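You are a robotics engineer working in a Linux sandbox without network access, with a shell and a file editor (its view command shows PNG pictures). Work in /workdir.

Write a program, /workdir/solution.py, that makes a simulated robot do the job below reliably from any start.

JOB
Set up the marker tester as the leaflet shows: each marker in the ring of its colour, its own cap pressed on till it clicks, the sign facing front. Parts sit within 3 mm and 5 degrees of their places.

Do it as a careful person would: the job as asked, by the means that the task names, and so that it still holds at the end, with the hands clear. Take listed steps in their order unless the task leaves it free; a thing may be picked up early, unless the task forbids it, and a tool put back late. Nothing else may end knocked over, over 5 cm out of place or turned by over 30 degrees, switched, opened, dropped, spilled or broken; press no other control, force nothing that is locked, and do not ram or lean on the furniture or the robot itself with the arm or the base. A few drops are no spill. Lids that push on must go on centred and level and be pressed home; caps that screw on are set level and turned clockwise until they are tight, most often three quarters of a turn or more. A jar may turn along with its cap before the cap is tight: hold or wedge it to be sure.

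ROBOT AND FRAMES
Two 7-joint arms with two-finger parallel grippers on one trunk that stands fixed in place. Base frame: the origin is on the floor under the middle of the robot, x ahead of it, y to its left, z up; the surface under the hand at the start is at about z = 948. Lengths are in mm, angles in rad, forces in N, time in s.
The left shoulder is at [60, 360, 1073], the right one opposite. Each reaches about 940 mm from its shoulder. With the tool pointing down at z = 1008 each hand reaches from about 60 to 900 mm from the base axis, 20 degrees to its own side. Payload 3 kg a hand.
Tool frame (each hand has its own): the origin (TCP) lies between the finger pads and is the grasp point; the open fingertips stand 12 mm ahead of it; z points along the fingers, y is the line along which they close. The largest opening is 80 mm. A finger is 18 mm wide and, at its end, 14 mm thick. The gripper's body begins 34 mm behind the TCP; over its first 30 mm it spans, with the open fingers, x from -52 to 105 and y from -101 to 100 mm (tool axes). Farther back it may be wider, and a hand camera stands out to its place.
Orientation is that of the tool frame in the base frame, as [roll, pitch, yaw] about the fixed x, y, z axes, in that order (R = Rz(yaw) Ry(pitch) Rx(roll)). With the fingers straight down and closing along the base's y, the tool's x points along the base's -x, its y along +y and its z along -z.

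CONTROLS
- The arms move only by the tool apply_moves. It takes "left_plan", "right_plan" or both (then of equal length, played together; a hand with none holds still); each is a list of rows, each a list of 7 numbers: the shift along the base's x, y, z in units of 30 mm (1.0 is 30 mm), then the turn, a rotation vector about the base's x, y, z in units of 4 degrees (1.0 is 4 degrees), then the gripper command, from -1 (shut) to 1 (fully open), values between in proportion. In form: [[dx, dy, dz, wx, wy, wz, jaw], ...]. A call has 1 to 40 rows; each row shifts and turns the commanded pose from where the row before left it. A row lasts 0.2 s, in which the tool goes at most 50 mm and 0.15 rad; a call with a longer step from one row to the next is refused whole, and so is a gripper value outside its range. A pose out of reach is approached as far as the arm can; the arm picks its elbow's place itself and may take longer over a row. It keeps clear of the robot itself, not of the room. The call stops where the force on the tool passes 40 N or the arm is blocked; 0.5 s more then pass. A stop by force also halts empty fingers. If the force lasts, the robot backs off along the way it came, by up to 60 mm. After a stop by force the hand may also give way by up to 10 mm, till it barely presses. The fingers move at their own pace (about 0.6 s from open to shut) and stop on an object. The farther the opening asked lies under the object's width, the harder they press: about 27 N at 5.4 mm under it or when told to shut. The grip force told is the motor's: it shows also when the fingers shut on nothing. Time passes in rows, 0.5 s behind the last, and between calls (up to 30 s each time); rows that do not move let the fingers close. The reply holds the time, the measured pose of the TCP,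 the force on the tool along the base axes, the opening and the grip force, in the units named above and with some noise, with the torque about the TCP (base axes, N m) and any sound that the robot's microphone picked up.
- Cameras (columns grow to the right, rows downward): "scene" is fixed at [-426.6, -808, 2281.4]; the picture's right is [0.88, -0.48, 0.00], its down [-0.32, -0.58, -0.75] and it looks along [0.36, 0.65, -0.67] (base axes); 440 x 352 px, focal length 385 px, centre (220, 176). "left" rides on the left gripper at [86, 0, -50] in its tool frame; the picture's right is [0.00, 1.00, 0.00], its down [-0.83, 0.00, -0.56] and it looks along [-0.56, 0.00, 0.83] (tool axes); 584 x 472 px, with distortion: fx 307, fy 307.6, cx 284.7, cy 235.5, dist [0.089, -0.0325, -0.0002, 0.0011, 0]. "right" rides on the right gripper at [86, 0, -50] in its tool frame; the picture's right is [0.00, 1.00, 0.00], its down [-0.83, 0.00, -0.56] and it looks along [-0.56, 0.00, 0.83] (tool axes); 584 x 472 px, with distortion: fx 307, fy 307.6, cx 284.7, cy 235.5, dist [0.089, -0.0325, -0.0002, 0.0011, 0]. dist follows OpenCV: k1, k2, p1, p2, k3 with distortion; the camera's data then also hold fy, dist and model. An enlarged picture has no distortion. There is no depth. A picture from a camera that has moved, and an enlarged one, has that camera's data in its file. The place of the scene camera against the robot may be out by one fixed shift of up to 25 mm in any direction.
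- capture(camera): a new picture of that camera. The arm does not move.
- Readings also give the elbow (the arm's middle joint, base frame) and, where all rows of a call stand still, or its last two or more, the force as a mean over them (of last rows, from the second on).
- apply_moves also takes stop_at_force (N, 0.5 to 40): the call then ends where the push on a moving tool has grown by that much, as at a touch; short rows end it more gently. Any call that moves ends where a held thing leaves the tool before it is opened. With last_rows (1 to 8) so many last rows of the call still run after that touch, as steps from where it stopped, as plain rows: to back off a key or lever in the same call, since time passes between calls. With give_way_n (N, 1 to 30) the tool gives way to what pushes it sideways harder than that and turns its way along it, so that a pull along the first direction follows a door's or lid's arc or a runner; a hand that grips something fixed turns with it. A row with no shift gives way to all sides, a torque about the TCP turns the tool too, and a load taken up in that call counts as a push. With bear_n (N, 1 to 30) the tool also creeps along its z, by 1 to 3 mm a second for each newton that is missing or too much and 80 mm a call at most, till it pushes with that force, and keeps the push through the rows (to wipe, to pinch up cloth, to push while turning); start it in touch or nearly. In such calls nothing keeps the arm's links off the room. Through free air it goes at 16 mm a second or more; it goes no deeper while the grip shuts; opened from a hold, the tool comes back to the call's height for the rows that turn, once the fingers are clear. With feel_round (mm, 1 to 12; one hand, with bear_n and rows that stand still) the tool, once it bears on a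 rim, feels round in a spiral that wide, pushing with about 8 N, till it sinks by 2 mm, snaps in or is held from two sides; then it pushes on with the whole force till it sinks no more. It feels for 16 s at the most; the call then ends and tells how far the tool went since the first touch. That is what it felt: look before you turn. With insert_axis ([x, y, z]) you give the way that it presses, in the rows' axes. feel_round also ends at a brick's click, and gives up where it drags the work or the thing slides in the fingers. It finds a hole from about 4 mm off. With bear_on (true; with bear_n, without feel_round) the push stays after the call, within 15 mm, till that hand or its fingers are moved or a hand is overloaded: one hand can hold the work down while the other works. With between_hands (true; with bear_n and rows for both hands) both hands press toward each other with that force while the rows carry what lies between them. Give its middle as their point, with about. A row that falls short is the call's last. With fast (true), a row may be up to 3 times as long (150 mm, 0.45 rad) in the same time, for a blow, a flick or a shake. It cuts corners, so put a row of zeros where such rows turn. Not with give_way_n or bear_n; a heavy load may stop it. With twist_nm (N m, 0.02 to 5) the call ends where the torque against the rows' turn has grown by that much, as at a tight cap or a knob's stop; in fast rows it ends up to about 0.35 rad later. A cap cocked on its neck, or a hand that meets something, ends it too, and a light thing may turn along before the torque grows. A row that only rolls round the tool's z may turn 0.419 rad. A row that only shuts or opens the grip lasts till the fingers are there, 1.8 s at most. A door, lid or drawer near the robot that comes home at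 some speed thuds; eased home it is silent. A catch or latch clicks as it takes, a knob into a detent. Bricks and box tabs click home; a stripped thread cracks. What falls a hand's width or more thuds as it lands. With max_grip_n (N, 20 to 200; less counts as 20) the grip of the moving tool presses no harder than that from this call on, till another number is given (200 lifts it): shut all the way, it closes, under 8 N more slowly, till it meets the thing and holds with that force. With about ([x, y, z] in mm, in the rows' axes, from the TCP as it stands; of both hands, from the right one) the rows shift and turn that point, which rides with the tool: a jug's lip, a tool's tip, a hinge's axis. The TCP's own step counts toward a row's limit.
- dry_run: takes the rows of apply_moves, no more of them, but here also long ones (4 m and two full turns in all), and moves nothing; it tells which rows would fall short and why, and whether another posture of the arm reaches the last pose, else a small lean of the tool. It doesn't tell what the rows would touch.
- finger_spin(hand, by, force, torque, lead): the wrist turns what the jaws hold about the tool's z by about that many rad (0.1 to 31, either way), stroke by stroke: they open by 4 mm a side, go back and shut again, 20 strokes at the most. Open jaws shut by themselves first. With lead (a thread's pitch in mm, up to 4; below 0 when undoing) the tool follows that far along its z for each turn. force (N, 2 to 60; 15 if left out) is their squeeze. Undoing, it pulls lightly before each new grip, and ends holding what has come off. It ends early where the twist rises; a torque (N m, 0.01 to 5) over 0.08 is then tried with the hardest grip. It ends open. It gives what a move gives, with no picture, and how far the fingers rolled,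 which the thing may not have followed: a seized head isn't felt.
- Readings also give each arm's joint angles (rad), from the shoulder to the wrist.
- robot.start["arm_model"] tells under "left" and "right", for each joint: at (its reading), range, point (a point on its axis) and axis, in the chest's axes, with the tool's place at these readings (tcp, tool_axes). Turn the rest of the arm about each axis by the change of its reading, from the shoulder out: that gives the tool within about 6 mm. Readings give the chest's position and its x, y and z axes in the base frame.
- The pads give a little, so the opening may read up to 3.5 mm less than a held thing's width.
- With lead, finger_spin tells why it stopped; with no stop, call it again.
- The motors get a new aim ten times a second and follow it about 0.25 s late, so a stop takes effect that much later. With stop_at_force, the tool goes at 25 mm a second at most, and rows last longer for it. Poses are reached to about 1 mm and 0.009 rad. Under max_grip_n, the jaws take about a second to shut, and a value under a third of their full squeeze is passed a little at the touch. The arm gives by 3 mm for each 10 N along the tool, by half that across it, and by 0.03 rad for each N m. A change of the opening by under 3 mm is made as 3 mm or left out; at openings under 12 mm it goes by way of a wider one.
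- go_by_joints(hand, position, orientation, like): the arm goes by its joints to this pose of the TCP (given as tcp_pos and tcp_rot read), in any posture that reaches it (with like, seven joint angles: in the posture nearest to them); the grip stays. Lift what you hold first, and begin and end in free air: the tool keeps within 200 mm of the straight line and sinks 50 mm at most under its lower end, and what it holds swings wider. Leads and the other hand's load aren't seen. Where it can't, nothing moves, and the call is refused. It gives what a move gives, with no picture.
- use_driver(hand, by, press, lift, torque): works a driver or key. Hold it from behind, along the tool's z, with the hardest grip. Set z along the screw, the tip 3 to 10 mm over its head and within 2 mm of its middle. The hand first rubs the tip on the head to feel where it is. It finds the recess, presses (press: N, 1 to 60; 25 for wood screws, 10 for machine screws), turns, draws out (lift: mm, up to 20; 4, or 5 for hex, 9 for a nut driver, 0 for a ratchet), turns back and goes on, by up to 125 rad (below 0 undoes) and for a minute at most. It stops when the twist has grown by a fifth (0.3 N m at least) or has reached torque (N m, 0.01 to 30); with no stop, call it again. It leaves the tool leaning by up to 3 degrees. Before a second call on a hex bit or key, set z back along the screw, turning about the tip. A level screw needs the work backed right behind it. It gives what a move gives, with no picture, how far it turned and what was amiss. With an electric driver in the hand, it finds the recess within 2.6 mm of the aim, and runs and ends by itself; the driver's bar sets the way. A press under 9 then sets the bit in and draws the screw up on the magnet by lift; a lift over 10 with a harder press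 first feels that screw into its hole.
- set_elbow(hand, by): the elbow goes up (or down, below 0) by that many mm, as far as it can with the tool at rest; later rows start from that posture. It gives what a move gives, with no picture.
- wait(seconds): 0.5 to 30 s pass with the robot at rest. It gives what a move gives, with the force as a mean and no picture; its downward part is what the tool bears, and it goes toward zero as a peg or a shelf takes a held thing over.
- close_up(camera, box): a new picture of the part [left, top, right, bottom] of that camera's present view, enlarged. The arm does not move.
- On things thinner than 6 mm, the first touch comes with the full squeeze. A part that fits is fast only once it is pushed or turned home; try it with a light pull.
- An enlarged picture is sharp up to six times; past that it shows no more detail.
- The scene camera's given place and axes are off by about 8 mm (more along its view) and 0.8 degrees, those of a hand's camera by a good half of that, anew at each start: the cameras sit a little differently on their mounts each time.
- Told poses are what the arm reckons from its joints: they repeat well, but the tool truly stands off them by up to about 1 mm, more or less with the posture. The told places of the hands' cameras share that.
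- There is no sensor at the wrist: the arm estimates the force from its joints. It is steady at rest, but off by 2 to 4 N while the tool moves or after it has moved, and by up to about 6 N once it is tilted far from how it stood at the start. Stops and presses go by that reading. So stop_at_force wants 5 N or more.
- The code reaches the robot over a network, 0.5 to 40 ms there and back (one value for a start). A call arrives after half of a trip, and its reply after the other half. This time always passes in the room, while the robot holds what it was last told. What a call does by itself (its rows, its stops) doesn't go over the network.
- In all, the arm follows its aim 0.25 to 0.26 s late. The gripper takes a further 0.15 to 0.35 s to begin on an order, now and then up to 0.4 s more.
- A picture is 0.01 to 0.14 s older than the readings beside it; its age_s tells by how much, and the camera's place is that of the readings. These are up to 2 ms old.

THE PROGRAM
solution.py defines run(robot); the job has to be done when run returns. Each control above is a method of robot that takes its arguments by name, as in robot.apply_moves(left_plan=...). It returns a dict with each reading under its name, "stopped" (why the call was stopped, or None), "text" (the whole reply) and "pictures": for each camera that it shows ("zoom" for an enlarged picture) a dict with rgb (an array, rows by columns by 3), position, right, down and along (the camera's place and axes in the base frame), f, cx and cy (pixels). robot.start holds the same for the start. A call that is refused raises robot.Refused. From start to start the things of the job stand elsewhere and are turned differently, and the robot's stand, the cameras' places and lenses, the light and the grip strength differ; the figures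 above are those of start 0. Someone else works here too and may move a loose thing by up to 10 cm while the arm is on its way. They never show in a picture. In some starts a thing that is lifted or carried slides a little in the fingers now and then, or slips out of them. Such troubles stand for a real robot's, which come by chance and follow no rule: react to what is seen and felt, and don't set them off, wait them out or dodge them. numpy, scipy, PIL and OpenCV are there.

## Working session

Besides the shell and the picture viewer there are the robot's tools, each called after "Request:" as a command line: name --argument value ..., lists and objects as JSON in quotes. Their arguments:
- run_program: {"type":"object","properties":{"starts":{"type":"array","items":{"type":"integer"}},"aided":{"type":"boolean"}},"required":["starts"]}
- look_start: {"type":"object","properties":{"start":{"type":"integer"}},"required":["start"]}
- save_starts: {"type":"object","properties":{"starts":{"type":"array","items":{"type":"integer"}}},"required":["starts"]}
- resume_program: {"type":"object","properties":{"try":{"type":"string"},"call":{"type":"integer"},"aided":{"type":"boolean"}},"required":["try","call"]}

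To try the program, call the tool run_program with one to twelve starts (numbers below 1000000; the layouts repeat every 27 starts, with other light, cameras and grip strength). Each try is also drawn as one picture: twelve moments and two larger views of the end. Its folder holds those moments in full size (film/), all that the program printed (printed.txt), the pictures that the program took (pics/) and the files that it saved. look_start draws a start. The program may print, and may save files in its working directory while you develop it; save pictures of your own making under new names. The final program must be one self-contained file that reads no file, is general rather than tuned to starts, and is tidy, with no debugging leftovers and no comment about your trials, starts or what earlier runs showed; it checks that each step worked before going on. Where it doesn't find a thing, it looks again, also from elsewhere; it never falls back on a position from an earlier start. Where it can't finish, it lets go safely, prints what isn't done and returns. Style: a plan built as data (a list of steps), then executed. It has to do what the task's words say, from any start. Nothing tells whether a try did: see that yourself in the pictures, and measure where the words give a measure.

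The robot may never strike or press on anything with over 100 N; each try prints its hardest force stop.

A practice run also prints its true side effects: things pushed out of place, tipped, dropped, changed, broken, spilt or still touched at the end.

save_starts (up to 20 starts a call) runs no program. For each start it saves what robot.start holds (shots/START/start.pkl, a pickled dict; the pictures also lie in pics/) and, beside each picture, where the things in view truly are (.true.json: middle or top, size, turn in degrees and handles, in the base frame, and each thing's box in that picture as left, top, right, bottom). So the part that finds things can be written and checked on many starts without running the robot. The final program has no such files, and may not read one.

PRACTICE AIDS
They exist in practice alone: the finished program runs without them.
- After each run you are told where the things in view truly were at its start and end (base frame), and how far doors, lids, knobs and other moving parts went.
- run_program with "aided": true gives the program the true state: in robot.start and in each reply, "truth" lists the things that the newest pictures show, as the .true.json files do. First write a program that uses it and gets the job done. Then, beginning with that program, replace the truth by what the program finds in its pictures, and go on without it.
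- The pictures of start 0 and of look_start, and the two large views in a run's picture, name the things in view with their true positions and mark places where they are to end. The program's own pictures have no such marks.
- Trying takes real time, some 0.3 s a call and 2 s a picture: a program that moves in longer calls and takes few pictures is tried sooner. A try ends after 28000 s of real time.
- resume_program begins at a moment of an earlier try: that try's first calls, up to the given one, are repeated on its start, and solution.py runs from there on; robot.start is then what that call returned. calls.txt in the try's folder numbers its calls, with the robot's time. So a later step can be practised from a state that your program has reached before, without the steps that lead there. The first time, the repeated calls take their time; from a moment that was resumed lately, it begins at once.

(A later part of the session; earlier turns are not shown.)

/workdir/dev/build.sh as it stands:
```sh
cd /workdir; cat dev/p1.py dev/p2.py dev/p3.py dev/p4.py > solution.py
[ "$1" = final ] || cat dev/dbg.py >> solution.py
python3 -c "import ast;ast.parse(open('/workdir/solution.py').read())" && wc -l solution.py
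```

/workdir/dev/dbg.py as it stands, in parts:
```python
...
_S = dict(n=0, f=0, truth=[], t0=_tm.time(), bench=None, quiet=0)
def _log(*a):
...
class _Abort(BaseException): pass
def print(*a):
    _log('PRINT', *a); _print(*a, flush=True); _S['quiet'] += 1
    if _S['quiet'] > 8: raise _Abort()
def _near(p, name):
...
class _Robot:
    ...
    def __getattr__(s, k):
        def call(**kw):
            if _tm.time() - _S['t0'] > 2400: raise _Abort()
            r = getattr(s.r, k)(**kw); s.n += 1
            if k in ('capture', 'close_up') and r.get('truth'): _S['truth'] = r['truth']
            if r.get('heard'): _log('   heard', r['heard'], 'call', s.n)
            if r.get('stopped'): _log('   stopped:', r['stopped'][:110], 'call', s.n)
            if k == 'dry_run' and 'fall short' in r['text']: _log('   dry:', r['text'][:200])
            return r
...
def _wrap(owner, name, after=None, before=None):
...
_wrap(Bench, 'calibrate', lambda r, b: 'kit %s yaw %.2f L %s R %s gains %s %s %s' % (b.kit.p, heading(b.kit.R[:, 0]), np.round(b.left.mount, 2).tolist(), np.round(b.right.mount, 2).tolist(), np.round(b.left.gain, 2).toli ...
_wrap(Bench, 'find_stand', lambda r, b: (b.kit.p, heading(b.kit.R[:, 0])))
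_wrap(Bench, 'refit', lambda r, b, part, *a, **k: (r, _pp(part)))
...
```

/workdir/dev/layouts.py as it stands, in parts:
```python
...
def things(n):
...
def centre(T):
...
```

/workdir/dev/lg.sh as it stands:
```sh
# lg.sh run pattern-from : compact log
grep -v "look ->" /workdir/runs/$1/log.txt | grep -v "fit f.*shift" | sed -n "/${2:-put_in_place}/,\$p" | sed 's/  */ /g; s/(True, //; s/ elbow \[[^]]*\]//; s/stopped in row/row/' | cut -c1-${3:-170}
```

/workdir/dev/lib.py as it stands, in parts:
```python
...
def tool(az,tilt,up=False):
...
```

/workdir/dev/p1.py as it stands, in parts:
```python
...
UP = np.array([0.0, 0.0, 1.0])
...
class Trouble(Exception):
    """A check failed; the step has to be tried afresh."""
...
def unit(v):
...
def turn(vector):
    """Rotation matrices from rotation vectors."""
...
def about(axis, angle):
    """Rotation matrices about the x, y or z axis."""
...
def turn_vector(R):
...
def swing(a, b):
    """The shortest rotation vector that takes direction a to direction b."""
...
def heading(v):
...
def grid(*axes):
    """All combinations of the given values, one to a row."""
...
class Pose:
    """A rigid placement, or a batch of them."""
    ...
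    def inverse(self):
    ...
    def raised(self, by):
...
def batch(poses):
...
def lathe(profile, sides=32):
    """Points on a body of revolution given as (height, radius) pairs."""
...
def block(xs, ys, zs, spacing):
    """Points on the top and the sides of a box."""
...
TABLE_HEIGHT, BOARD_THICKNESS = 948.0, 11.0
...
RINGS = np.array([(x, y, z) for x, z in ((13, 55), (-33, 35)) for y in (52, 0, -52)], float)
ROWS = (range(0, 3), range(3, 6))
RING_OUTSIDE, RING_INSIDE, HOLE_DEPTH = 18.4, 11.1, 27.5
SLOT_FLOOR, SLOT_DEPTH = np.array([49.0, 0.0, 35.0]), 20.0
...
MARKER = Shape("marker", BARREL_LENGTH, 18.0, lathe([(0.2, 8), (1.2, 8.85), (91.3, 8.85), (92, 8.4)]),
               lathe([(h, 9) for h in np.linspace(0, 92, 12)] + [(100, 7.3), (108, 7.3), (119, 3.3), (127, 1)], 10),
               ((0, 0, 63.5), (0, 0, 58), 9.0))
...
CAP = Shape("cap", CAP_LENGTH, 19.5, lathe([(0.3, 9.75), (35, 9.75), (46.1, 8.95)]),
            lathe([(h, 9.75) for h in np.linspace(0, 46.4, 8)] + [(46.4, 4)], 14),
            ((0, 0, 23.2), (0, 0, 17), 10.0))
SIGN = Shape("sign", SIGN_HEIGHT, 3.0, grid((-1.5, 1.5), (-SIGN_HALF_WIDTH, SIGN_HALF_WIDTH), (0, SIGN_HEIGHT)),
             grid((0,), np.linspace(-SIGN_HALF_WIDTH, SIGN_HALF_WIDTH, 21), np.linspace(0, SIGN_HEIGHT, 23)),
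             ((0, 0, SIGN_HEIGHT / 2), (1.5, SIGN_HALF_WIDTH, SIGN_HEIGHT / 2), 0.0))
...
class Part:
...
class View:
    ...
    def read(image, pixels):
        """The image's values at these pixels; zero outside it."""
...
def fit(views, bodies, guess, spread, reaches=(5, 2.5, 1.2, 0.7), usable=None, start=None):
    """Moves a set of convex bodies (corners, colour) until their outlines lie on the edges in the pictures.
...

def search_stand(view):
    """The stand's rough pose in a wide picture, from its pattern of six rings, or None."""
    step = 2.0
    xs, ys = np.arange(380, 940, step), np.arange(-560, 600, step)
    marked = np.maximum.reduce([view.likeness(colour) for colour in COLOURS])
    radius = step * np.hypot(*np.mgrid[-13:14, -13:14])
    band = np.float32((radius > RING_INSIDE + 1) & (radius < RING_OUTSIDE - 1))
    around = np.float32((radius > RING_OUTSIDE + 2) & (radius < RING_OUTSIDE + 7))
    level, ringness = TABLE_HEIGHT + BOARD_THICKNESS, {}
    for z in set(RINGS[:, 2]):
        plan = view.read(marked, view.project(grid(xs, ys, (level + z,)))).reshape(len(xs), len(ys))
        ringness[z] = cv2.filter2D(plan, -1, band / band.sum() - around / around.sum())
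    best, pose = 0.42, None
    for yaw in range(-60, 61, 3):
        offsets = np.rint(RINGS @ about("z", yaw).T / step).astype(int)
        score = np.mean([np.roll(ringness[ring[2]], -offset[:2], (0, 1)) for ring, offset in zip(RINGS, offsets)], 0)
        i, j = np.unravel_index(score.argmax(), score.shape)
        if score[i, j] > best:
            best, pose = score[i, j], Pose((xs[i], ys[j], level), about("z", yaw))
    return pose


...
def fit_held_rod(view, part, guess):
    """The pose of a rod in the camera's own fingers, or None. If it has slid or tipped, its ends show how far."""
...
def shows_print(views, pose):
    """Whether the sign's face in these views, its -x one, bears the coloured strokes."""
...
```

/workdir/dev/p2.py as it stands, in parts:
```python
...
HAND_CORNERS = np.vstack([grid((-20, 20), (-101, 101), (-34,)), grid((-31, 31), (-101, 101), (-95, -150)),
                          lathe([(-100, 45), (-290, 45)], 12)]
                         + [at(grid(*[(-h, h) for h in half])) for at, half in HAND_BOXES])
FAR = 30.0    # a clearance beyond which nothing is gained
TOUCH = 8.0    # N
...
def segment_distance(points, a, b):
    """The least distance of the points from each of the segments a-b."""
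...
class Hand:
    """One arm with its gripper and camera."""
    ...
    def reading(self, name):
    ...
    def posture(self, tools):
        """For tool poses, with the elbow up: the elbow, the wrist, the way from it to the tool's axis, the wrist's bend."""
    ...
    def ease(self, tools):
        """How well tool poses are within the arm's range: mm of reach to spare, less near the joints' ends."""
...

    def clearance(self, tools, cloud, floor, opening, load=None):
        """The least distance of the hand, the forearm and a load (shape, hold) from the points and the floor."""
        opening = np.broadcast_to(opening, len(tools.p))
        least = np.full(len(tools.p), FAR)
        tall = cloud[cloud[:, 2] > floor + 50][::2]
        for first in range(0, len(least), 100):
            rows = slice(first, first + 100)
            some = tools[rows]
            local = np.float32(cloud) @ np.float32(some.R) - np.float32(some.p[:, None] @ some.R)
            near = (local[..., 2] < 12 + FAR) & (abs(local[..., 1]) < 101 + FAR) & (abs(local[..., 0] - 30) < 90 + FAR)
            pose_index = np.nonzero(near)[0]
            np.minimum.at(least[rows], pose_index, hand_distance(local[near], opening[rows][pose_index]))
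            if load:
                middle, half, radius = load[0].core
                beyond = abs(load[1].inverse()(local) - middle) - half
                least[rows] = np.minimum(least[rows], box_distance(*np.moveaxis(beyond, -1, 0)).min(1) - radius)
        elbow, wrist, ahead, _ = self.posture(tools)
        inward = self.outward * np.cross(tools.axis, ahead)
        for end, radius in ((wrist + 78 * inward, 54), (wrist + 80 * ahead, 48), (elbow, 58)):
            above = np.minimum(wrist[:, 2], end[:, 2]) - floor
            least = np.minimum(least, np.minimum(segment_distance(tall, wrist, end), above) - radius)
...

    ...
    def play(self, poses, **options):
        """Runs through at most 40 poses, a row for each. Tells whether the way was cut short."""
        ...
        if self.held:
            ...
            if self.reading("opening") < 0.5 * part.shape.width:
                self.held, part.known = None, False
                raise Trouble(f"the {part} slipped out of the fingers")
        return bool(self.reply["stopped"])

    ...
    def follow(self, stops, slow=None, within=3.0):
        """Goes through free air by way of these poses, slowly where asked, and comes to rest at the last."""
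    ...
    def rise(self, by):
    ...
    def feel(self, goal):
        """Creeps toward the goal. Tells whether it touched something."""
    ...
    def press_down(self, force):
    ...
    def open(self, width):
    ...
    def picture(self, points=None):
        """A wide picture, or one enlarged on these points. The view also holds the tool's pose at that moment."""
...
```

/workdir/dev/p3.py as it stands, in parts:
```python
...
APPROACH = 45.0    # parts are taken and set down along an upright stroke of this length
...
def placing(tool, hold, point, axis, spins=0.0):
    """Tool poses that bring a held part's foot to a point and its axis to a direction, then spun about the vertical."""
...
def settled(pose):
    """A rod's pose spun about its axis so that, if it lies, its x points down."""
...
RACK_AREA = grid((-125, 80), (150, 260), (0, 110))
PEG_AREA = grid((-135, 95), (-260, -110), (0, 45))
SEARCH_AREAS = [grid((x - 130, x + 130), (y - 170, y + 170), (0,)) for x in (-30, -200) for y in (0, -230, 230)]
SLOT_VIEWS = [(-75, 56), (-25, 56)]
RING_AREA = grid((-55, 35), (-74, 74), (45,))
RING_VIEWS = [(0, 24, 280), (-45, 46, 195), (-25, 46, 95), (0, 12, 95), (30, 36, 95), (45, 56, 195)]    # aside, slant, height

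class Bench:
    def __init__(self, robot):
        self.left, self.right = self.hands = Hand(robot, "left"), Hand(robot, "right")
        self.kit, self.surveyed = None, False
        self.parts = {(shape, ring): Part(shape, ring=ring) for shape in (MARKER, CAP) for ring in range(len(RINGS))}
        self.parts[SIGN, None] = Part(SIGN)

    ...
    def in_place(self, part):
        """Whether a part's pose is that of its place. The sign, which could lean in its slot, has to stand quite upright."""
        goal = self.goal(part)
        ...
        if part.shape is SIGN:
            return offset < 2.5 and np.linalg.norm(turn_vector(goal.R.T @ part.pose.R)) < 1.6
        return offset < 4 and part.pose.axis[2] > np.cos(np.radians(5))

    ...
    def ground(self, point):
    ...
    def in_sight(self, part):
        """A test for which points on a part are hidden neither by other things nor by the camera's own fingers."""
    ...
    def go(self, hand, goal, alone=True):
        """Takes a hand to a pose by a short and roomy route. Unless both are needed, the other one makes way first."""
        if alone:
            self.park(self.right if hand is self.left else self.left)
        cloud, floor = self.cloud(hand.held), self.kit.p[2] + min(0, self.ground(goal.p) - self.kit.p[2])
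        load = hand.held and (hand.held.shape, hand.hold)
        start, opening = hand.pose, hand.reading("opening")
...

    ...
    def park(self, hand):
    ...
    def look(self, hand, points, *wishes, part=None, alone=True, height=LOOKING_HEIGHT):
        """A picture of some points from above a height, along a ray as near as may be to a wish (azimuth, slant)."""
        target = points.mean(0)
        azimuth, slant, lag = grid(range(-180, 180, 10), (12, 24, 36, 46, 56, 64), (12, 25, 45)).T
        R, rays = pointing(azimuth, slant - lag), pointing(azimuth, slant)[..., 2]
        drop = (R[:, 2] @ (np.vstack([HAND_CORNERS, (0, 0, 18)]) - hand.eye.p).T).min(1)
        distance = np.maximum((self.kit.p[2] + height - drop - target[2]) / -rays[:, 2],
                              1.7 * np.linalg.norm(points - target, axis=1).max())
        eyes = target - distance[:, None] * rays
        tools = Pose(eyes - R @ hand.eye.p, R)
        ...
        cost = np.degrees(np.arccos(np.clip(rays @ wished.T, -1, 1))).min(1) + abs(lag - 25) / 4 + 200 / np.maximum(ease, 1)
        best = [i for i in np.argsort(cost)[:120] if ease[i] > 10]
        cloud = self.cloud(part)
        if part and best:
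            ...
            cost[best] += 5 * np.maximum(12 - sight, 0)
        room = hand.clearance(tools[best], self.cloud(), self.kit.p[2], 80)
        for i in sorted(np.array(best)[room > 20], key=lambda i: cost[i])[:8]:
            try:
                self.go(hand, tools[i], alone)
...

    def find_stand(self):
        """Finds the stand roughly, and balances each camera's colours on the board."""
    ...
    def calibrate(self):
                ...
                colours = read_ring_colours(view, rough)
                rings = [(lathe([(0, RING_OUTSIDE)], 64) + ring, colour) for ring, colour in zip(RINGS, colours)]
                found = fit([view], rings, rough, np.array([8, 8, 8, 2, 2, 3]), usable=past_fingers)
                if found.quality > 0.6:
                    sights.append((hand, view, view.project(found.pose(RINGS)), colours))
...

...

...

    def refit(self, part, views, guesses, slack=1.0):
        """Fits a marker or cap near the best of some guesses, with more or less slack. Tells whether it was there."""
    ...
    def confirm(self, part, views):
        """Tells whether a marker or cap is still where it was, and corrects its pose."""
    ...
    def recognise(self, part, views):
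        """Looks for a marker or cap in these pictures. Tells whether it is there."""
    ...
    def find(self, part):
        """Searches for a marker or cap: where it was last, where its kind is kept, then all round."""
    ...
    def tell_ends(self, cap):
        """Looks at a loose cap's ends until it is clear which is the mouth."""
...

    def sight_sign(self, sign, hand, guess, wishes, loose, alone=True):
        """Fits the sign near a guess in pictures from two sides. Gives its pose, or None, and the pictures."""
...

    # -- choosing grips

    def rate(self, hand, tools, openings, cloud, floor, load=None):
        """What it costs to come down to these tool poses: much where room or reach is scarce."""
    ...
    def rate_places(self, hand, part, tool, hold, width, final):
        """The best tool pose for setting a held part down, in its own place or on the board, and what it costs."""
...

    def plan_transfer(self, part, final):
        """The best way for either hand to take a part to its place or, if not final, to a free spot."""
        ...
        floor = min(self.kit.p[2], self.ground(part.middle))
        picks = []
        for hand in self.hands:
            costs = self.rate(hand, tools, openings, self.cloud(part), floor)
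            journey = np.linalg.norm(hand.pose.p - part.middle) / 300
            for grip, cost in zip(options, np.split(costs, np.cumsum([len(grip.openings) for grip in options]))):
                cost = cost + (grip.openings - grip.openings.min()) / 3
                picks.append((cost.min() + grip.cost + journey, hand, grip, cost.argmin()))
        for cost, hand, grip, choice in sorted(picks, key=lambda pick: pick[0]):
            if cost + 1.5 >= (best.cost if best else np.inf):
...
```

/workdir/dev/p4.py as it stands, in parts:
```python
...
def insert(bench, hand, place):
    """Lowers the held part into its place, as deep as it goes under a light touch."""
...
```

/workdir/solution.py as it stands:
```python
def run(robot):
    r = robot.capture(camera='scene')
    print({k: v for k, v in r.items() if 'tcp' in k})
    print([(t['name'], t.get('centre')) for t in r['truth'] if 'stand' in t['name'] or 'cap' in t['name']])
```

```bash
cd /workdir && sh dev/lg.sh 014_start0 'put_in_place sign' 120; cat dev/plancheck.py; cat dev/layouts.py
```

```text
[ 638 1309] put_in_place sign call 429
[ 638 1309] choose_transfer -> sign final=True right cost 10.2 open 24 pick [ 689.9 -222.2 1121.5] az -2 tilt 60 place [
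[ 649 1321] feel -> touched=False off [-0.1 -0.8 -0. ] F [3.6, -4.0, -1.4]
[ 650 1324] grip -> opening 3.1 at [ 689.8 -222.5 1121.6] off [-0.1 -0.3 0.1] call 437
[ 673 1389] sight_sign -> sign at [ 790.4 60.9 1128.3] tilt 0.3 head 84 err [ 0.4 -0.1 0.3] (tilt 0 yaw 0.0)
[ 674 1399] stopped: row 8 (right hand): the force on the tool changed by as much as was asked; the commanded pose now l
[ 676 1399] feel -> touched=True off [-0.5 0.2 21.6] F [3.7, -3.7, 1.9]
[ 688 1434] sight_sign -> sign at [ 790.4 58.8 1126.8] tilt 0.1 head 60 err [ 0.4 -0.2 0.8] (tilt 0 yaw 0.0)
[ 694 1453] feel -> touched=False off [0.7 0.1 1.6] F [4.9, -2.0, 3.2]
[ 702 1468] sight_sign -> sign at [ 791.1 59.5 1081.9] tilt 0.1 head -152 err [ 0.1 -0.5 0.9] (tilt 0 yaw 0.0)
[ 703 1471] put_in_place -> DONE sign at [ 791.1 59.5 1081.9] tilt 0.1 head -152 err [ 0.1 -0.5 0.9] (tilt 0 yaw 0.0)
[ 716 1490] PRINT The marker tester is set up.
import sys,pickle,time,numpy as np
sys.path.insert(0,'/workdir/dev')
exec(open('/workdir/dev/p1.py').read()+open('/workdir/dev/p2.py').read()+open('/workdir/dev/p3.py').read())
from layouts import things,centre
RC=['blue','purple','black','red','orange','green']
MK={'blue':(-91,175),'orange':(-21,175),'red':(49,175),'black':(-91,235),'purple':(-21,235),'green':(49,235)}
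CP={'orange':(-91,-155),'green':(-21,-155),'blue':(49,-155),'purple':(-91,-215),'black':(-21,-215),'red':(49,-215)}
class R: pass
def make(n):
    r=R(); r.start=pickle.load(open(f'/workdir/shots/{n}/start.pkl','rb'))
    T=things(n); c=centre(T)
    if c is None: c=np.array([741.,110])
    b=Bench(r); b.kit=Pose((*c,959))
    caps=[t for t in T if t['name']=='marker cap']
    for (shape,ring),p in b.parts.items():
        p.known=p.ends_known=True
        if shape is SIGN: p.pose=b.kit@Pose((14,-280.5,0),about('z',-90)); continue
        p.colour=RC[ring]
        if shape is MARKER: p.pose=b.kit@Pose((*MK[p.colour],0))
        else:
            t=min(caps,key=lambda t:np.linalg.norm(np.array(t['centre'][:2])-c-CP[p.colour]))
            if t['tilt']<10: p.pose=Pose((*t['centre'][:2],959))
            else:
                Rm=about('z',t['yaw']+90)@about('y',90)
                p.pose=Pose(np.array((*t['centre'][:2],959+9.75))-Rm[:,2]*23.2,Rm)
    return b
def desc(b,t,part):
    if not t: return 'NONE'
    tool=t.grip.tools[t.choice]; h=t.hand
    f=lambda T:'az%4d tilt%3d ease%3d room%4.1f'%(heading(-T.R[:,0]) if T.R[2,0]<=0.01 or True else 0,np.degrees(np.arcsin(-T.R[2,0])),min(h.ease(T),h.ease(T.raised(45))),h.clearance(batch([T]),b.cloud(part),959,t.grip.openings[t.choice])[0])
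    return '%-5s cost%5.1f o%2d h%3d | %s | %s'%(h.side,t.cost,t.grip.openings[t.choice],t.grip.hold.inverse().p[2],f(tool),f(t.place))
if __name__=='__main__':
  for n in map(int,sys.argv[1:]):
    b=make(n); print('== layout',n,b.kit.p)
    order=[]
    for row in ROWS:
        for shape in (MARKER,CAP):
            order+=sorted([b.parts[shape,r] for r in row],key=lambda p:p.middle[0])
    for part in order+[b.parts[SIGN,None]]:
        for k in range(3):
            t0=time.time(); t=b.plan_transfer(part,True); kind='final'
            if (not t or t.cost>12) and part.shape is not SIGN:
                t2=b.plan_transfer(part,False)
                if t2 and (not t or t2.cost+6<t.cost): t=t2; kind='relay'
            if part.shape is CAP or not t or n<3: print('%-14s %s %s %s %.1fs'%(part,'up ' if part.upright else 'lie',kind,desc(b,t,part),time.time()-t0))
            if not t: break
            part.pose=settled(t.place@t.grip.hold)
            if kind=='final': break
        part.pose=b.goal(part)
import json,glob,pickle,numpy as np
def things(n):
    out={}
    for f in glob.glob(f'/workdir/shots/{n}/pics/*.true.json'):
        for t in json.load(open(f))['things']:
            out[(t['name'],tuple(t['centre']))]=t
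    return list(out.values())
def centre(T):
    for t in T:
        if t['name']=='wooden marker stand': return np.array(t['centre'][:2])
    for t in T:
        if t['name']=='marker kit board': return np.array(t['centre'][:2])+[16,0]
if __name__=='__main__':
    for n in range(32):
        T=things(n)
        c=centre(T)
        s=pickle.load(open(f'/workdir/shots/{n}/start.pkl','rb'))
        caps=[t for t in T if t['name']=='marker cap']
        print(n,c,'ncap',len(caps),'nm',sum(t['name']=='tester marker' for t in T),[ (int(t['centre'][0]-c[0]),int(t['centre'][1]-c[1]),int(t['yaw']+90)) for t in caps if t['tilt']>10], np.round(s['left_tcp_pos']),np.round(s['right_tcp_pos']))
    print(s['arm_model']['left'])
    print(s.keys())
```

```bash
cd /workdir && cp -r dev /tmp/dev_backup_$(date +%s) && python3 - <<'E'
import sys; sys.path.insert(0,'dev')
from layouts import things,centre
import collections
for n in range(32):
    T=things(n); c=centre(T)
    s=[t for t in T if 'sign' in t['name'] and 'holder' not in t['name']]
    print(n,[(t['name'],[round(a-b) for a,b in zip(t['centre'],[*c,0])] if c is not None else None,t['yaw'],t.get('turn')) for t in s])
print(sorted({t['name'] for n in range(32) for t in things(n)}))
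E
grep -n "look ->" runs/014_start0/log.txt | tail -7
```

```text
0 [('marker sign', [14, -281, 1046], 180.0, None)]
1 [('marker sign', [14, -282, 1046], 180.0, None)]
2 [('marker sign', [14, -281, 1046], 180.0, None)]
3 [('marker sign', None, 180.0, None)]
4 [('marker sign', [14, -282, 1046], 180.0, None)]
5 [('marker sign', [14, -281, 1046], 180.0, None)]
6 [('marker sign', [14, -281, 1046], 180.0, None)]
7 [('marker sign', [14, -282, 1046], 180.0, None)]
8 [('marker sign', [14, -282, 1046], 180.0, None)]
9 [('marker sign', [14, -282, 1046], 180.0, None)]
10 [('marker sign', [14, -282, 1046], 180.0, None)]
11 [('marker sign', [14, -281, 1046], 180.0, None)]
12 [('marker sign', [14, -282, 1046], 180.0, None)]
13 [('marker sign', [14, -282, 1046], 180.0, None)]
14 [('marker sign', [14, -281, 1046], -180.0, None)]
15 [('marker sign', [14, -282, 1046], 180.0, None)]
16 [('marker sign', [14, -282, 1046], 180.0, None)]
17 [('marker sign', [14, -282, 1046], 180.0, None)]
18 [('marker sign', [14, -282, 1046], 180.0, None)]
19 [('marker sign', [14, -282, 1046], 180.0, None)]
20 [('marker sign', [14, -282, 1046], 180.0, None)]
21 [('marker sign', [14, -282, 1046], 180.0, None)]
22 [('marker sign', [14, -282, 1046], 180.0, None)]
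23 [('marker sign', [14, -282, 1046], 180.0, None)]
24 [('marker sign', [14, -282, 1046], 180.0, None)]
25 [('marker sign', [14, -282, 1046], 180.0, None)]
26 [('marker sign', [14, -282, 1046], 180.0, None)]
27 [('marker sign', [14, -282, 1046], 180.0, None)]
28 [('marker sign', [14, -282, 1046], 180.0, None)]
29 [('marker sign', [14, -282, 1046], 180.0, None)]
30 [('marker sign', [14, -281, 1046], 180.0, None)]
31 [('marker sign', [14, -282, 1046], 180.0, None)]
['kitchen scale tare button', 'marker cap', 'marker kit board', 'marker sign', 'marker tester leaflet', 'old sale label', 'sticky note pack', 'tester marker', 'wooden marker stand']
411:[  565 1149]    look -> v65 left [ 452.8  -71.4 1170.5] az 10 tilt 31 elbow [91.0, 310.0, 1394.0]
446:[  668 1374]    look -> v69 left [ 768.6  121.  1262.4] az -70 tilt 44 elbow [249.0, 292.1, 1330.0]
447:[  673 1389]    look -> v70 left [ 731.1   79.6 1239.8] az -20 tilt 31 elbow [182.8, 250.1, 1355.1]
452:[  683 1419]    look -> v71 left [ 766.   121.4 1262.5] az -70 tilt 44 elbow [245.9, 290.1, 1332.1]
453:[  688 1434]    look -> v72 left [ 731.1   79.2 1239.3] az -20 tilt 31 elbow [183.8, 252.0, 1354.9]
457:[  698 1461]    look -> v73 left [ 778.   122.4 1194.8] az -80 tilt 31 elbow [290.1, 283.1, 1291.8]
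458:[  702 1468]    look -> v74 left [ 734.9   89.5 1196.5] az -30 tilt 31 elbow [190.0, 260.9, 1356.2]
```

```bash
cd /workdir && python3 - <<'E'
import re
def sub(path, old, new, count=1):
    s=open(path).read()
    assert s.count(old)>=1, (path, old)
    assert count!=1 or s.count(old)==1, (path, old, s.count(old))
    open(path,'w').write(s.replace(old,new))

# ---- p2: the hand's own body, slips
sub('dev/p2.py','''FAR = 30.0 ''','''HAND_SURFACE = np.vstack([block((-31, 31), (-101, 101), (-150, -34), 24), block((-10, 10), (-60, 60), (-34, 12), 24),
                          lathe([(h, 45) for h in range(-290, -150, 25)], 10), HAND_CORNERS])
FAR = 30.0 ''')
sub('dev/p2.py','''    def clearance(self, tools, cloud''','''    def surface(self):
        """Points on the hand and the forearm as they stand."""
        elbow, wrist, _, _ = self.posture(self.pose)
        forearm = Pose(wrist, turn(swing(UP, unit(elbow - wrist))))
        return np.vstack([self.pose(HAND_SURFACE), forearm(lathe([(h, 65) for h in range(-60, 400, 30)], 12))])

    def clearance(self, tools, cloud''')
sub('dev/p2.py','''                self.held, part.known = None, False
''','''                self.held, part.known = None, False
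                part.pose = Pose(np.append(part.middle[:2], TABLE_HEIGHT), about("y", 90))
''')

# ---- p3
sub('dev/p3.py','''SLOT_VIEWS = [(-75, 56), (-25, 56)]
RING_AREA = grid((-55, 35), (-74, 74), (45,))
''','''RING_AREA = grid((-55, 35), (-74, 74), (45,))
''')
sub('dev/p3.py','''        self.left, self.right = self.hands = Hand(robot, "left"), Hand(robot, "right")
''','''        self.left, self.right = self.hands = Hand(robot, "left"), Hand(robot, "right")
        self.other = dict(zip(self.hands, self.hands[::-1]))
''')
sub('dev/p3.py','''            return offset < 2.5 and np.linalg.norm(turn_vector(goal.R.T @ part.pose.R)) < 1.6''',
'''            return offset < 2.8 and np.linalg.norm(turn_vector(goal.R.T @ part.pose.R)) < 1.9''')
sub('dev/p3.py','''            self.park(self.right if hand is self.left else self.left)
        cloud, floor = self.cloud(hand.held), self.kit.p[2] + min(0, self.ground(goal.p) - self.kit.p[2])
''','''            self.park(self.other[hand])
        cloud = np.vstack([self.cloud(hand.held), self.other[hand].surface()])
        floor = min(self.kit.p[2], self.ground(goal.p))
''')
sub('dev/p3.py','''        azimuth, slant, lag = grid(range(-180, 180, 10), (12, 24, 36, 46, 56, 64), (12, 25, 45)).T
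''','''        azimuth, slant, lag, back = grid(range(-180, 180, 10), (12, 24, 36, 46, 56, 64), (12, 25, 45), (1.7, 2.2)).T
''')
sub('dev/p3.py','''                              1.7 * np.linalg.norm(points - target, axis=1).max())
''','''                              back * np.linalg.norm(points - target, axis=1).max())
''')
sub('dev/p3.py','''        best = [i for i in np.argsort(cost)[:120] if ease[i] > 10]
''','''        framed = (points - eyes[:, None]) @ R @ hand.eye.R
        cost += 4 * back + 40 * np.maximum(abs(framed[..., :2] / framed[..., 2:]) - (0.85, 0.68), 0).max((1, 2))
        best = [i for i in np.argsort(cost)[:240] if ease[i] > 10]
''')
sub('dev/p3.py','''        room = hand.clearance(tools[best], self.cloud(), self.kit.p[2], 80)
        for i in sorted(np.array(best)[room > 20], key=lambda i: cost[i])[:8]:
''','''        partner = [] if alone else [self.other[hand].surface() + lift * UP for lift in (-APPROACH, 0, APPROACH)]
        room = hand.clearance(tools[best], np.vstack([self.cloud(), *partner]), self.kit.p[2], 80)
        for i in sorted(np.array(best)[room > 20], key=lambda i: cost[i])[:12]:
''')
sub('dev/p3.py','''                rings = [(lathe([(0, RING_OUTSIDE)], 64) + ring, colour) for ring, colour in zip(RINGS, colours)]
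                found = fit([view], rings, rough, np.array([8, 8, 8, 2, 2, 3]), usable=past_fingers)
''','''                found = fit([view], ring_bodies(colours), rough, np.array([8, 8, 8, 2, 2, 3]), usable=past_fingers)
''')
sub('dev/p1.py','''def search_stand(view):''','''def ring_bodies(colours):
    return [(lathe([(0, RING_OUTSIDE)], 64) + ring, colour) for ring, colour in zip(RINGS, colours)]


def search_stand(view):''')
sub('dev/p3.py','''    def refit(self, part, views''','''    def track_stand(self, views, guess):
        """Corrects the kit's pose, and with it all that is on the board, by the rings. Tells whether they were seen."""
        rings = ring_bodies([self.parts[MARKER, ring].colour for ring in range(len(RINGS))])
        found = fit(views, rings, guess, np.array([2, 2, 0.4, 0.01, 0.01, 0.7]), usable=self.in_sight(None))
        if found.quality > 0.3:
            shift, self.kit = found.pose @ self.kit.inverse(), found.pose
            for part in self.parts.values():
                if part.pose and all(part is not hand.held for hand in self.hands):
                    part.pose = shift @ part.pose
        return found.quality > 0.3

    def refit(self, part, views''')
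s=open('dev/p3.py').read()
a=s.index('    def sight_sign('); b=s.index('    # -- choosing grips')
s=s[:a]+'''    def sight_sign(self, sign, hand, guess, starts, alone=True):
        """Fits the sign near a guess in pictures from two sides. Gives its pose, or None, and the pictures.

        Near the slot the pictures also take in the rings, so that sign and stand are measured together.
        """
        at_stand = np.linalg.norm(guess.p - self.kit(SLOT_FLOOR)) < 2 * APPROACH
        frame = np.vstack([guess(SIGN.outline)] + [self.kit(RING_AREA)] * int(at_stand))
        azimuths = (-75 * hand.outward, -25 * hand.outward) if at_stand else (-65, -25)
        views = [self.look(hand, frame, (azimuth, 56), alone=alone) for azimuth in azimuths]
        if at_stand:
            self.track_stand(views, self.kit)
        spread, usable = np.array([2, 5, 4, 3, 2, 1]), self.in_sight(sign)
        best = fit(views, sign.bodies, guess, spread, (3, 1.5, 0.8), usable)
        for start in starts:
            if best.quality > 0.75:
                break
            best = max(best, fit(views, sign.bodies, guess, spread, (4, 2, 0.8), usable, np.array(start, float)),
                       key=lambda found: found.quality)
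        return best.pose if best.quality > 0.5 else None, views

    def find_sign(self, sign):
        """Finds the sign standing in its holder or in the slot, and which of its faces is printed."""
        starts = [(2.5 * lean, y, 0, 0, 1.6 * lean, 0) for y, lean in grid((0, -6, 6), (0, -1.5, 1.5))]
        for seat, hand in ((self.holder, self.right), (self.goal(sign), self.left)):
            pose, views = self.sight_sign(sign, hand, seat, starts)
            if pose:
                sign.pose = pose if shows_print(views, pose) else pose @ Pose(R=about("z", 180))
                sign.known = sign.ends_known = True
                return
        raise Trouble("the sign was not found")

'''+s[b:]
open('dev/p3.py','w').write(s)
sub('dev/p3.py','''        picks = []
        for hand in self.hands:
            costs = self.rate(hand, tools, openings, self.cloud(part), floor)
            journey = np.linalg.norm(hand.pose.p - part.middle) / 300
            for grip, cost in zip(options, np.split(costs, np.cumsum([len(grip.openings) for grip in options]))):
                cost = cost + (grip.openings - grip.openings.min()) / 3
                picks.append((cost.min() + grip.cost + journey, hand, grip, cost.argmin()))
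''','''        wedging, picks = self.wedging(part, options), []
        for hand in self.hands:
            costs = self.rate(hand, tools, openings, self.cloud(part), floor) + 2 * wedging
            journey = np.linalg.norm(hand.pose.p - part.middle) / 300
            for grip, cost in zip(options, np.split(costs, np.cumsum([len(grip.openings) for grip in options]))):
                crosses_over = part.shape is SIGN and grip.hold.inverse().p[1] * hand.outward < 0
                if not crosses_over:
                    cost = cost + (grip.openings - grip.openings.min()) / 3
                    picks.append((cost.min() + grip.cost + journey, hand, grip, cost.argmin()))
''')
sub('dev/p3.py','''    def plan_transfer(self''','''    def wedging(self, part, options):
        """For each tool pose of these grips, how deep a lying rod would be swung into its neighbours by the fingers."""
        if part.upright:
            return 0
        held = batch([part.pose] + [(grip.tools @ grip.hold)[i] for grip in options for i in range(len(grip.openings))])
        cloud, radius = self.cloud(part), part.shape.width / 2
        gaps = segment_distance(cloud[np.linalg.norm(cloud - part.middle, axis=1) < 120],
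                                held.p + radius / 2 * held.axis, held.p + (part.shape.length - radius / 2) * held.axis)
        return np.maximum(min(gaps[0], radius) - gaps[1:], 0)

    def plan_transfer(self''')
E
cat > dev/p4.py <<'E'


# ---------------------------------------------------------------- handling

def surroundings(part, margin=8):
    """Points that frame a part in a picture."""
    return (part.pose(part.shape.surface)[:, None] + margin * grid(*3 * [(-1, 1)])).reshape(-1, 3)


def choose_transfer(bench, part):
    """Straight to the part's place if that is easy, else by way of a free spot. Also tells which it is."""
    direct = bench.plan_transfer(part, final=True)
    if part.shape is not SIGN and not (direct and direct.cost < 12):
        relay = bench.plan_transfer(part, final=False)
        if relay and (not direct or relay.cost + 6 < direct.cost):
            return relay, False
    if not direct:
        part.known = False
        raise Trouble(f"there is no room to take the {part}")
    return direct, True


def take(bench, part, transfer):
    """Comes down on a part, after a last look at it, and shuts the fingers on it."""
    hand, grip = transfer.hand, transfer.grip
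    pick, opening = grip.tools[transfer.choice], grip.openings[transfer.choice]
    hand.open(min(opening, hand.opening))
    bench.go(hand, pick.raised(APPROACH))
    hand.open(opening)
    if part.shape is not SIGN:
        before = part.pose
        if not bench.confirm(part, [hand.picture(surroundings(part))]):
            raise Trouble(f"the {part} is no longer where it was")
        pick = part.pose @ before.inverse() @ pick
        if hand.clearance(batch([pick]), bench.cloud(part), bench.ground(part.middle) - 50, opening)[0] < 0:
            raise Trouble(f"the {part} has shifted too close to something")
    hand.follow([pick.raised(APPROACH)], within=1)
    if hand.feel(pick) and hand.pose.p[2] > pick.p[2] + 2.5:
        part.known = False
        raise Trouble(f"the hand met something on its way down to the {part}")
    hand.grip(part, pick, grip.hold, grip.width)


def let_go(hand):
    if hand.held and hand.held.shape is not SIGN:
        hand.held.pose = settled(hand.held.pose)
    hand.open(min(max(hand.reading("opening"), 11) + 13, 80))
    hand.rise(APPROACH)


def set_down(bench, hand, place):
    bench.go(hand, place.raised(APPROACH))
    hand.feel(place.raised(-1.2))
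    let_go(hand)


def sight_held_rod(bench, hand, place):
    """Measures in one picture how the rod sits in the fingers and where it has to go. Gives that goal."""
    part, goal = hand.held, bench.goal(hand.held)
    if part.shape is MARKER:
        seat = Part(MARKER, part.colour, pose=goal.raised(HOLE_DEPTH))
        bodies = [(lathe([(0, RING_OUTSIDE)], 64), part.colour)]
        ray = place.R @ (hand.hold.p - hand.eye.p)
        clear_of_ring = HOLE_DEPTH + 38 * -ray[2] / np.hypot(*ray[:2])
        hand.play([place.raised(np.clip(clear_of_ring, APPROACH, APPROACH + 25))] * 2)
    else:
        seat = bench.parts[MARKER, part.ring]
        bodies = seat.bodies
    view = hand.picture(np.vstack([surroundings(part), seat.pose(bodies[0][0])]))
    pose = fit_held_rod(view, part, view.tool @ hand.hold)
    if not pose:
        raise Trouble(f"the {part} is not seen in the fingers")
    hand.hold, part.pose = view.tool.inverse() @ pose, pose
    found = fit([view], bodies, seat.pose, np.array([1, 1, 0.5, 0.5, 0.5, 0.01]), (4, 2, 1, 0.5), bench.in_sight(seat))
    if found.quality < 0.35:
        seat.known = seat.done = bench.stand_known = False
        raise Trouble(f"the place for the {part} is not where it was")
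    return Pose((found.pose @ seat.pose.inverse() @ goal).p, goal.R)


def sight_held_sign(bench, hand):
    """Lets the other camera measure how the sign sits in the fingers, and where the slot is. Gives that goal."""
    slides = [(0, y, z, tip, 0, 0) for y, z, tip in grid((0, -7, 7), (0, -7, 7), (0, -5, 5))]
    pose, _ = bench.sight_sign(hand.held, bench.other[hand], hand.pose @ hand.hold, slides, alone=False)
    if not pose:
        raise Trouble("the sign is not seen in the fingers")
    hand.hold = hand.pose.inverse() @ pose
    return bench.goal(hand.held)


def insert(bench, hand, place):
    """Lowers the held part into its place, as deep as it goes under a light touch."""
    part = hand.held
    for attempt, aside in enumerate((0, 0, 1, -1, 0)):
        bench.go(hand, place.raised(APPROACH), alone=not attempt)
        if part.shape is SIGN:
            place = sight_held_sign(bench, hand) @ Pose((aside, 0, 0)) @ hand.hold.inverse()
        else:
            goal = sight_held_rod(bench, hand, place)
            place = placing(place, hand.hold, goal.p + aside * unit(place.axis * (1, 1, 0)), UP)
        if bench.rate(hand, batch([place]), part.shape.width + 12, bench.cloud(part), bench.kit.p[2])[0] == np.inf:
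            place, cost = bench.rate_places(hand, part, hand.pose, hand.hold, part.shape.width, final=True)
            if cost == np.inf:
                break
            continue
        hand.follow([place.raised(APPROACH)], within=0.7)
        hand.clicked = False
        hand.feel(place.raised(-2))
        if hand.clicked and part.shape is CAP or hand.pose.p[2] - place.p[2] < (10 if part.shape is CAP else 5):
            return
        hand.follow([place.raised(APPROACH)])
    part.ends_known = part.shape is not CAP
    raise Trouble(f"the {part} did not go into its place")


def finish_marker(bench, hand):
    """Lets go of a marker and looks whether it stays in its ring."""
    marker = hand.held
    let_go(hand)
    marker.pose = bench.goal(marker)
    if not (bench.confirm(marker, [hand.picture(surroundings(marker))]) and bench.in_place(marker)):
        marker.known = False
        raise Trouble(f"the {marker} does not stand in its ring")
    marker.pose = bench.goal(marker)


def finish_cap(bench, hand):
    """Presses a cap home till it clicks, and lets go."""
    cap = hand.held
    for force in (22, 28, 30):
        if not hand.clicked:
            hand.press_down(force)
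    let_go(hand)
    cap.pose, cap.known = bench.goal(cap), hand.clicked
    if not hand.clicked:
        raise Trouble(f"the {cap} did not click")


def finish_sign(bench, hand):
    """Lets go of the sign while it bears on a lip of its slot, which keeps it from leaning, and looks whether it did."""
    sign, middle = hand.held, hand.pose
    leans = [(2.5 * lean, 0, 0, 0, 1.6 * lean, 0) for lean in (-1.5, 1.5)]
    for attempt, way in enumerate((-3, 3, -3, 3)):
        if attempt:
            hand.play([middle])
            hand.open(0.0)
        hand.play([Pose(middle.p + share * way * bench.kit.R[:, 0], middle.R) for share in (1 / 3, 2 / 3, 1)])
        hand.open(24.0)
        pose, _ = bench.sight_sign(sign, bench.other[hand], bench.goal(sign), leans, alone=False)
        sign.pose, sign.known = pose or sign.pose, bool(pose)
        if not sign.known or bench.in_place(sign):
            break
    hand.rise(APPROACH)
    if not (sign.known and bench.in_place(sign)):
        raise Trouble("the sign does not stand upright in its slot")


FINISH = {MARKER: finish_marker, CAP: finish_cap, SIGN: finish_sign}


def locate(bench, part):
    if not bench.stand_known:
        bench.recheck_stand()
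    if not part.known:
        bench.find_sign(part) if part.shape is SIGN else bench.find(part)
    if not part.ends_known:
        bench.tell_ends(part)


def put_in_place(bench, part):
    """Takes a part to its place, on the way setting it down for a better grip where that is needed."""
    for _ in range(4):
        locate(bench, part)
        there = bench.in_place(part)
        if there and part.shape is not CAP:
            return
        transfer, final = choose_transfer(bench, part)
        hand = transfer.hand
        hand.clicked = False
        take(bench, part, transfer)
        if not there:
            hand.rise(APPROACH)
            (insert if final else set_down)(bench, hand, transfer.place)
        if there or final:
            return FINISH[part.shape](bench, hand)
    raise Trouble(f"no good grip on the {part} was found")


def put_aside(bench, hand):
    """Sets a held part down: in its holder or on a free spot, or failing that right where the hand is."""
    part = hand.held
    try:
        if part.shape is SIGN:
            place = bench.holder @ hand.hold.inverse()
        else:
            place, _ = bench.rate_places(hand, part, hand.pose, hand.hold, hand.reading("opening"), final=False)
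        set_down(bench, hand, place)
    except Trouble:
        for _ in range(3):
            if not hand.held or hand.feel(hand.pose.raised(-120)):
                break
        let_go(hand)
    part.known = False


def make_safe(bench):
    """Sets down whatever is still held and lifts the hands off the work."""
    for hand in bench.hands if bench.kit else ():
        try:
            if hand.held:
                put_aside(bench, hand)
            elif hand.opening == 0:
                let_go(hand)
            elif hand.clearance(batch([hand.pose]), bench.cloud(), bench.kit.p[2], hand.reading("opening"))[0] < 8:
                hand.rise(25)
        except Exception as trouble:
            print("Trouble while making safe:", trouble)


def attempt(bench, action, *details):
    """Tells whether an action went through; if not, the hands are made safe."""
    try:
        action(bench, *details)
        return True
    except Exception as trouble:
        print("Trouble:", trouble)
        make_safe(bench)
        return False


# ---------------------------------------------------------------- the plan

MOST_TRIES = 6


def calibrate(bench):
    bench.find_stand()
    bench.calibrate()


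def survey(bench):
    """Finds the sign, the caps and the markers."""
    bench.find_sign(bench.parts[SIGN, None])
    for shape, hand, area, wishes in ((CAP, bench.right, PEG_AREA, ((-50, 36), (15, 30))),
                                      (MARKER, bench.left, RACK_AREA, ((-50, 36), (-15, 50)))):
        views = [bench.look(hand, bench.kit(area), wish) for wish in wishes]
        parts = [part for part in bench.parts.values() if part.shape is shape]
        for part in 2 * parts:
            if not part.known:
                bench.recognise(part, views)
    for part in bench.parts.values():
        if not part.known:
            attempt(bench, Bench.find, part)
    bench.surveyed = True


def prepare(bench, action):
    return any(attempt(bench, action) for _ in range(3))


def place_all(bench, shape, rings):
    """Puts these parts in their places: a lost one first, else the nearest; one that failed twice waits for the others."""
    parts = [bench.parts[shape, ring] for ring in rings]
    while waiting := [part for part in parts if not part.done]:
        part = min(waiting, key=lambda part: (part.troubles // 2, part.known and 1 + part.middle[0]))
        if shape is CAP and not bench.parts[MARKER, part.ring].done:
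            part = bench.parts[MARKER, part.ring]
        if part.troubles >= MOST_TRIES:
            return False
        part.done = attempt(bench, put_in_place, part)
        part.troubles += not part.done
    return True


PLAN = [(prepare, calibrate),
        (prepare, survey),
        (place_all, MARKER, ROWS[0]),
        (place_all, CAP, ROWS[0]),
        (place_all, MARKER, ROWS[1]),
        (place_all, CAP, ROWS[1]),
        (place_all, SIGN, [None])]


def run(robot):
    bench = Bench(robot)
    for step, *details in PLAN:
        if not step(bench, *details):
            break
    for hand in 2 * bench.hands:
        attempt(bench, Bench.park, hand)
    left = [str(part) for part in bench.parts.values() if not part.done]
    print("Not done: " + ", ".join(left) if left else "The marker tester is set up.")
E
python3 - <<'E'
def sub(path, old, new):
    s=open(path).read(); assert s.count(old)==1,(path,old,s.count(old)); open(path,'w').write(s.replace(old,new))
import os; os.chdir('/workdir')
sub('dev/p3.py','self.kit, self.surveyed = None, False','self.kit, self.stand_known, self.surveyed = None, True, False')
sub('dev/p3.py','''    def refit(self, part, views''','''    def recheck_stand(self):
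        """Looks whether the board has been shifted."""
        views = [self.look(self.left, self.kit(SEARCH_AREAS[0]), (azimuth, 12)) for azimuth in (-40, 0)]
        guesses = filter(None, itertools.chain([self.kit], map(search_stand, views)))
        self.stand_known = any(self.track_stand(views, guess) for guess in guesses)
        if not self.stand_known:
            raise Trouble("the stand was not found again")

    def refit(self, part, views''')
sub('dev/dbg.py',"_wrap(Bench, 'find_stand'","_wrap(Bench, 'track_stand', lambda r, b, *a: '%s kit %s yaw %.2f truth %s' % (r, np.round(b.kit.p, 2).tolist(), heading(b.kit.R[:, 0]), [(t['centre'], t['yaw']) for t in _S['truth'] if 'wooden' in t['name']]))\n_wrap(Bench, 'find_stand'")
sub('dev/dbg.py',"    if _S['quiet'] > 8: raise _Abort()","    if a and a[0].startswith('Trouble') and not isinstance(a[-1], Trouble): _log(_tb.format_exc())\n    if _S['quiet'] > 10: raise _Abort()")
sub('dev/dbg.py',"> 2400: raise","> 4500: raise")
E
sh dev/build.sh
```

```text
1620 solution.py
```

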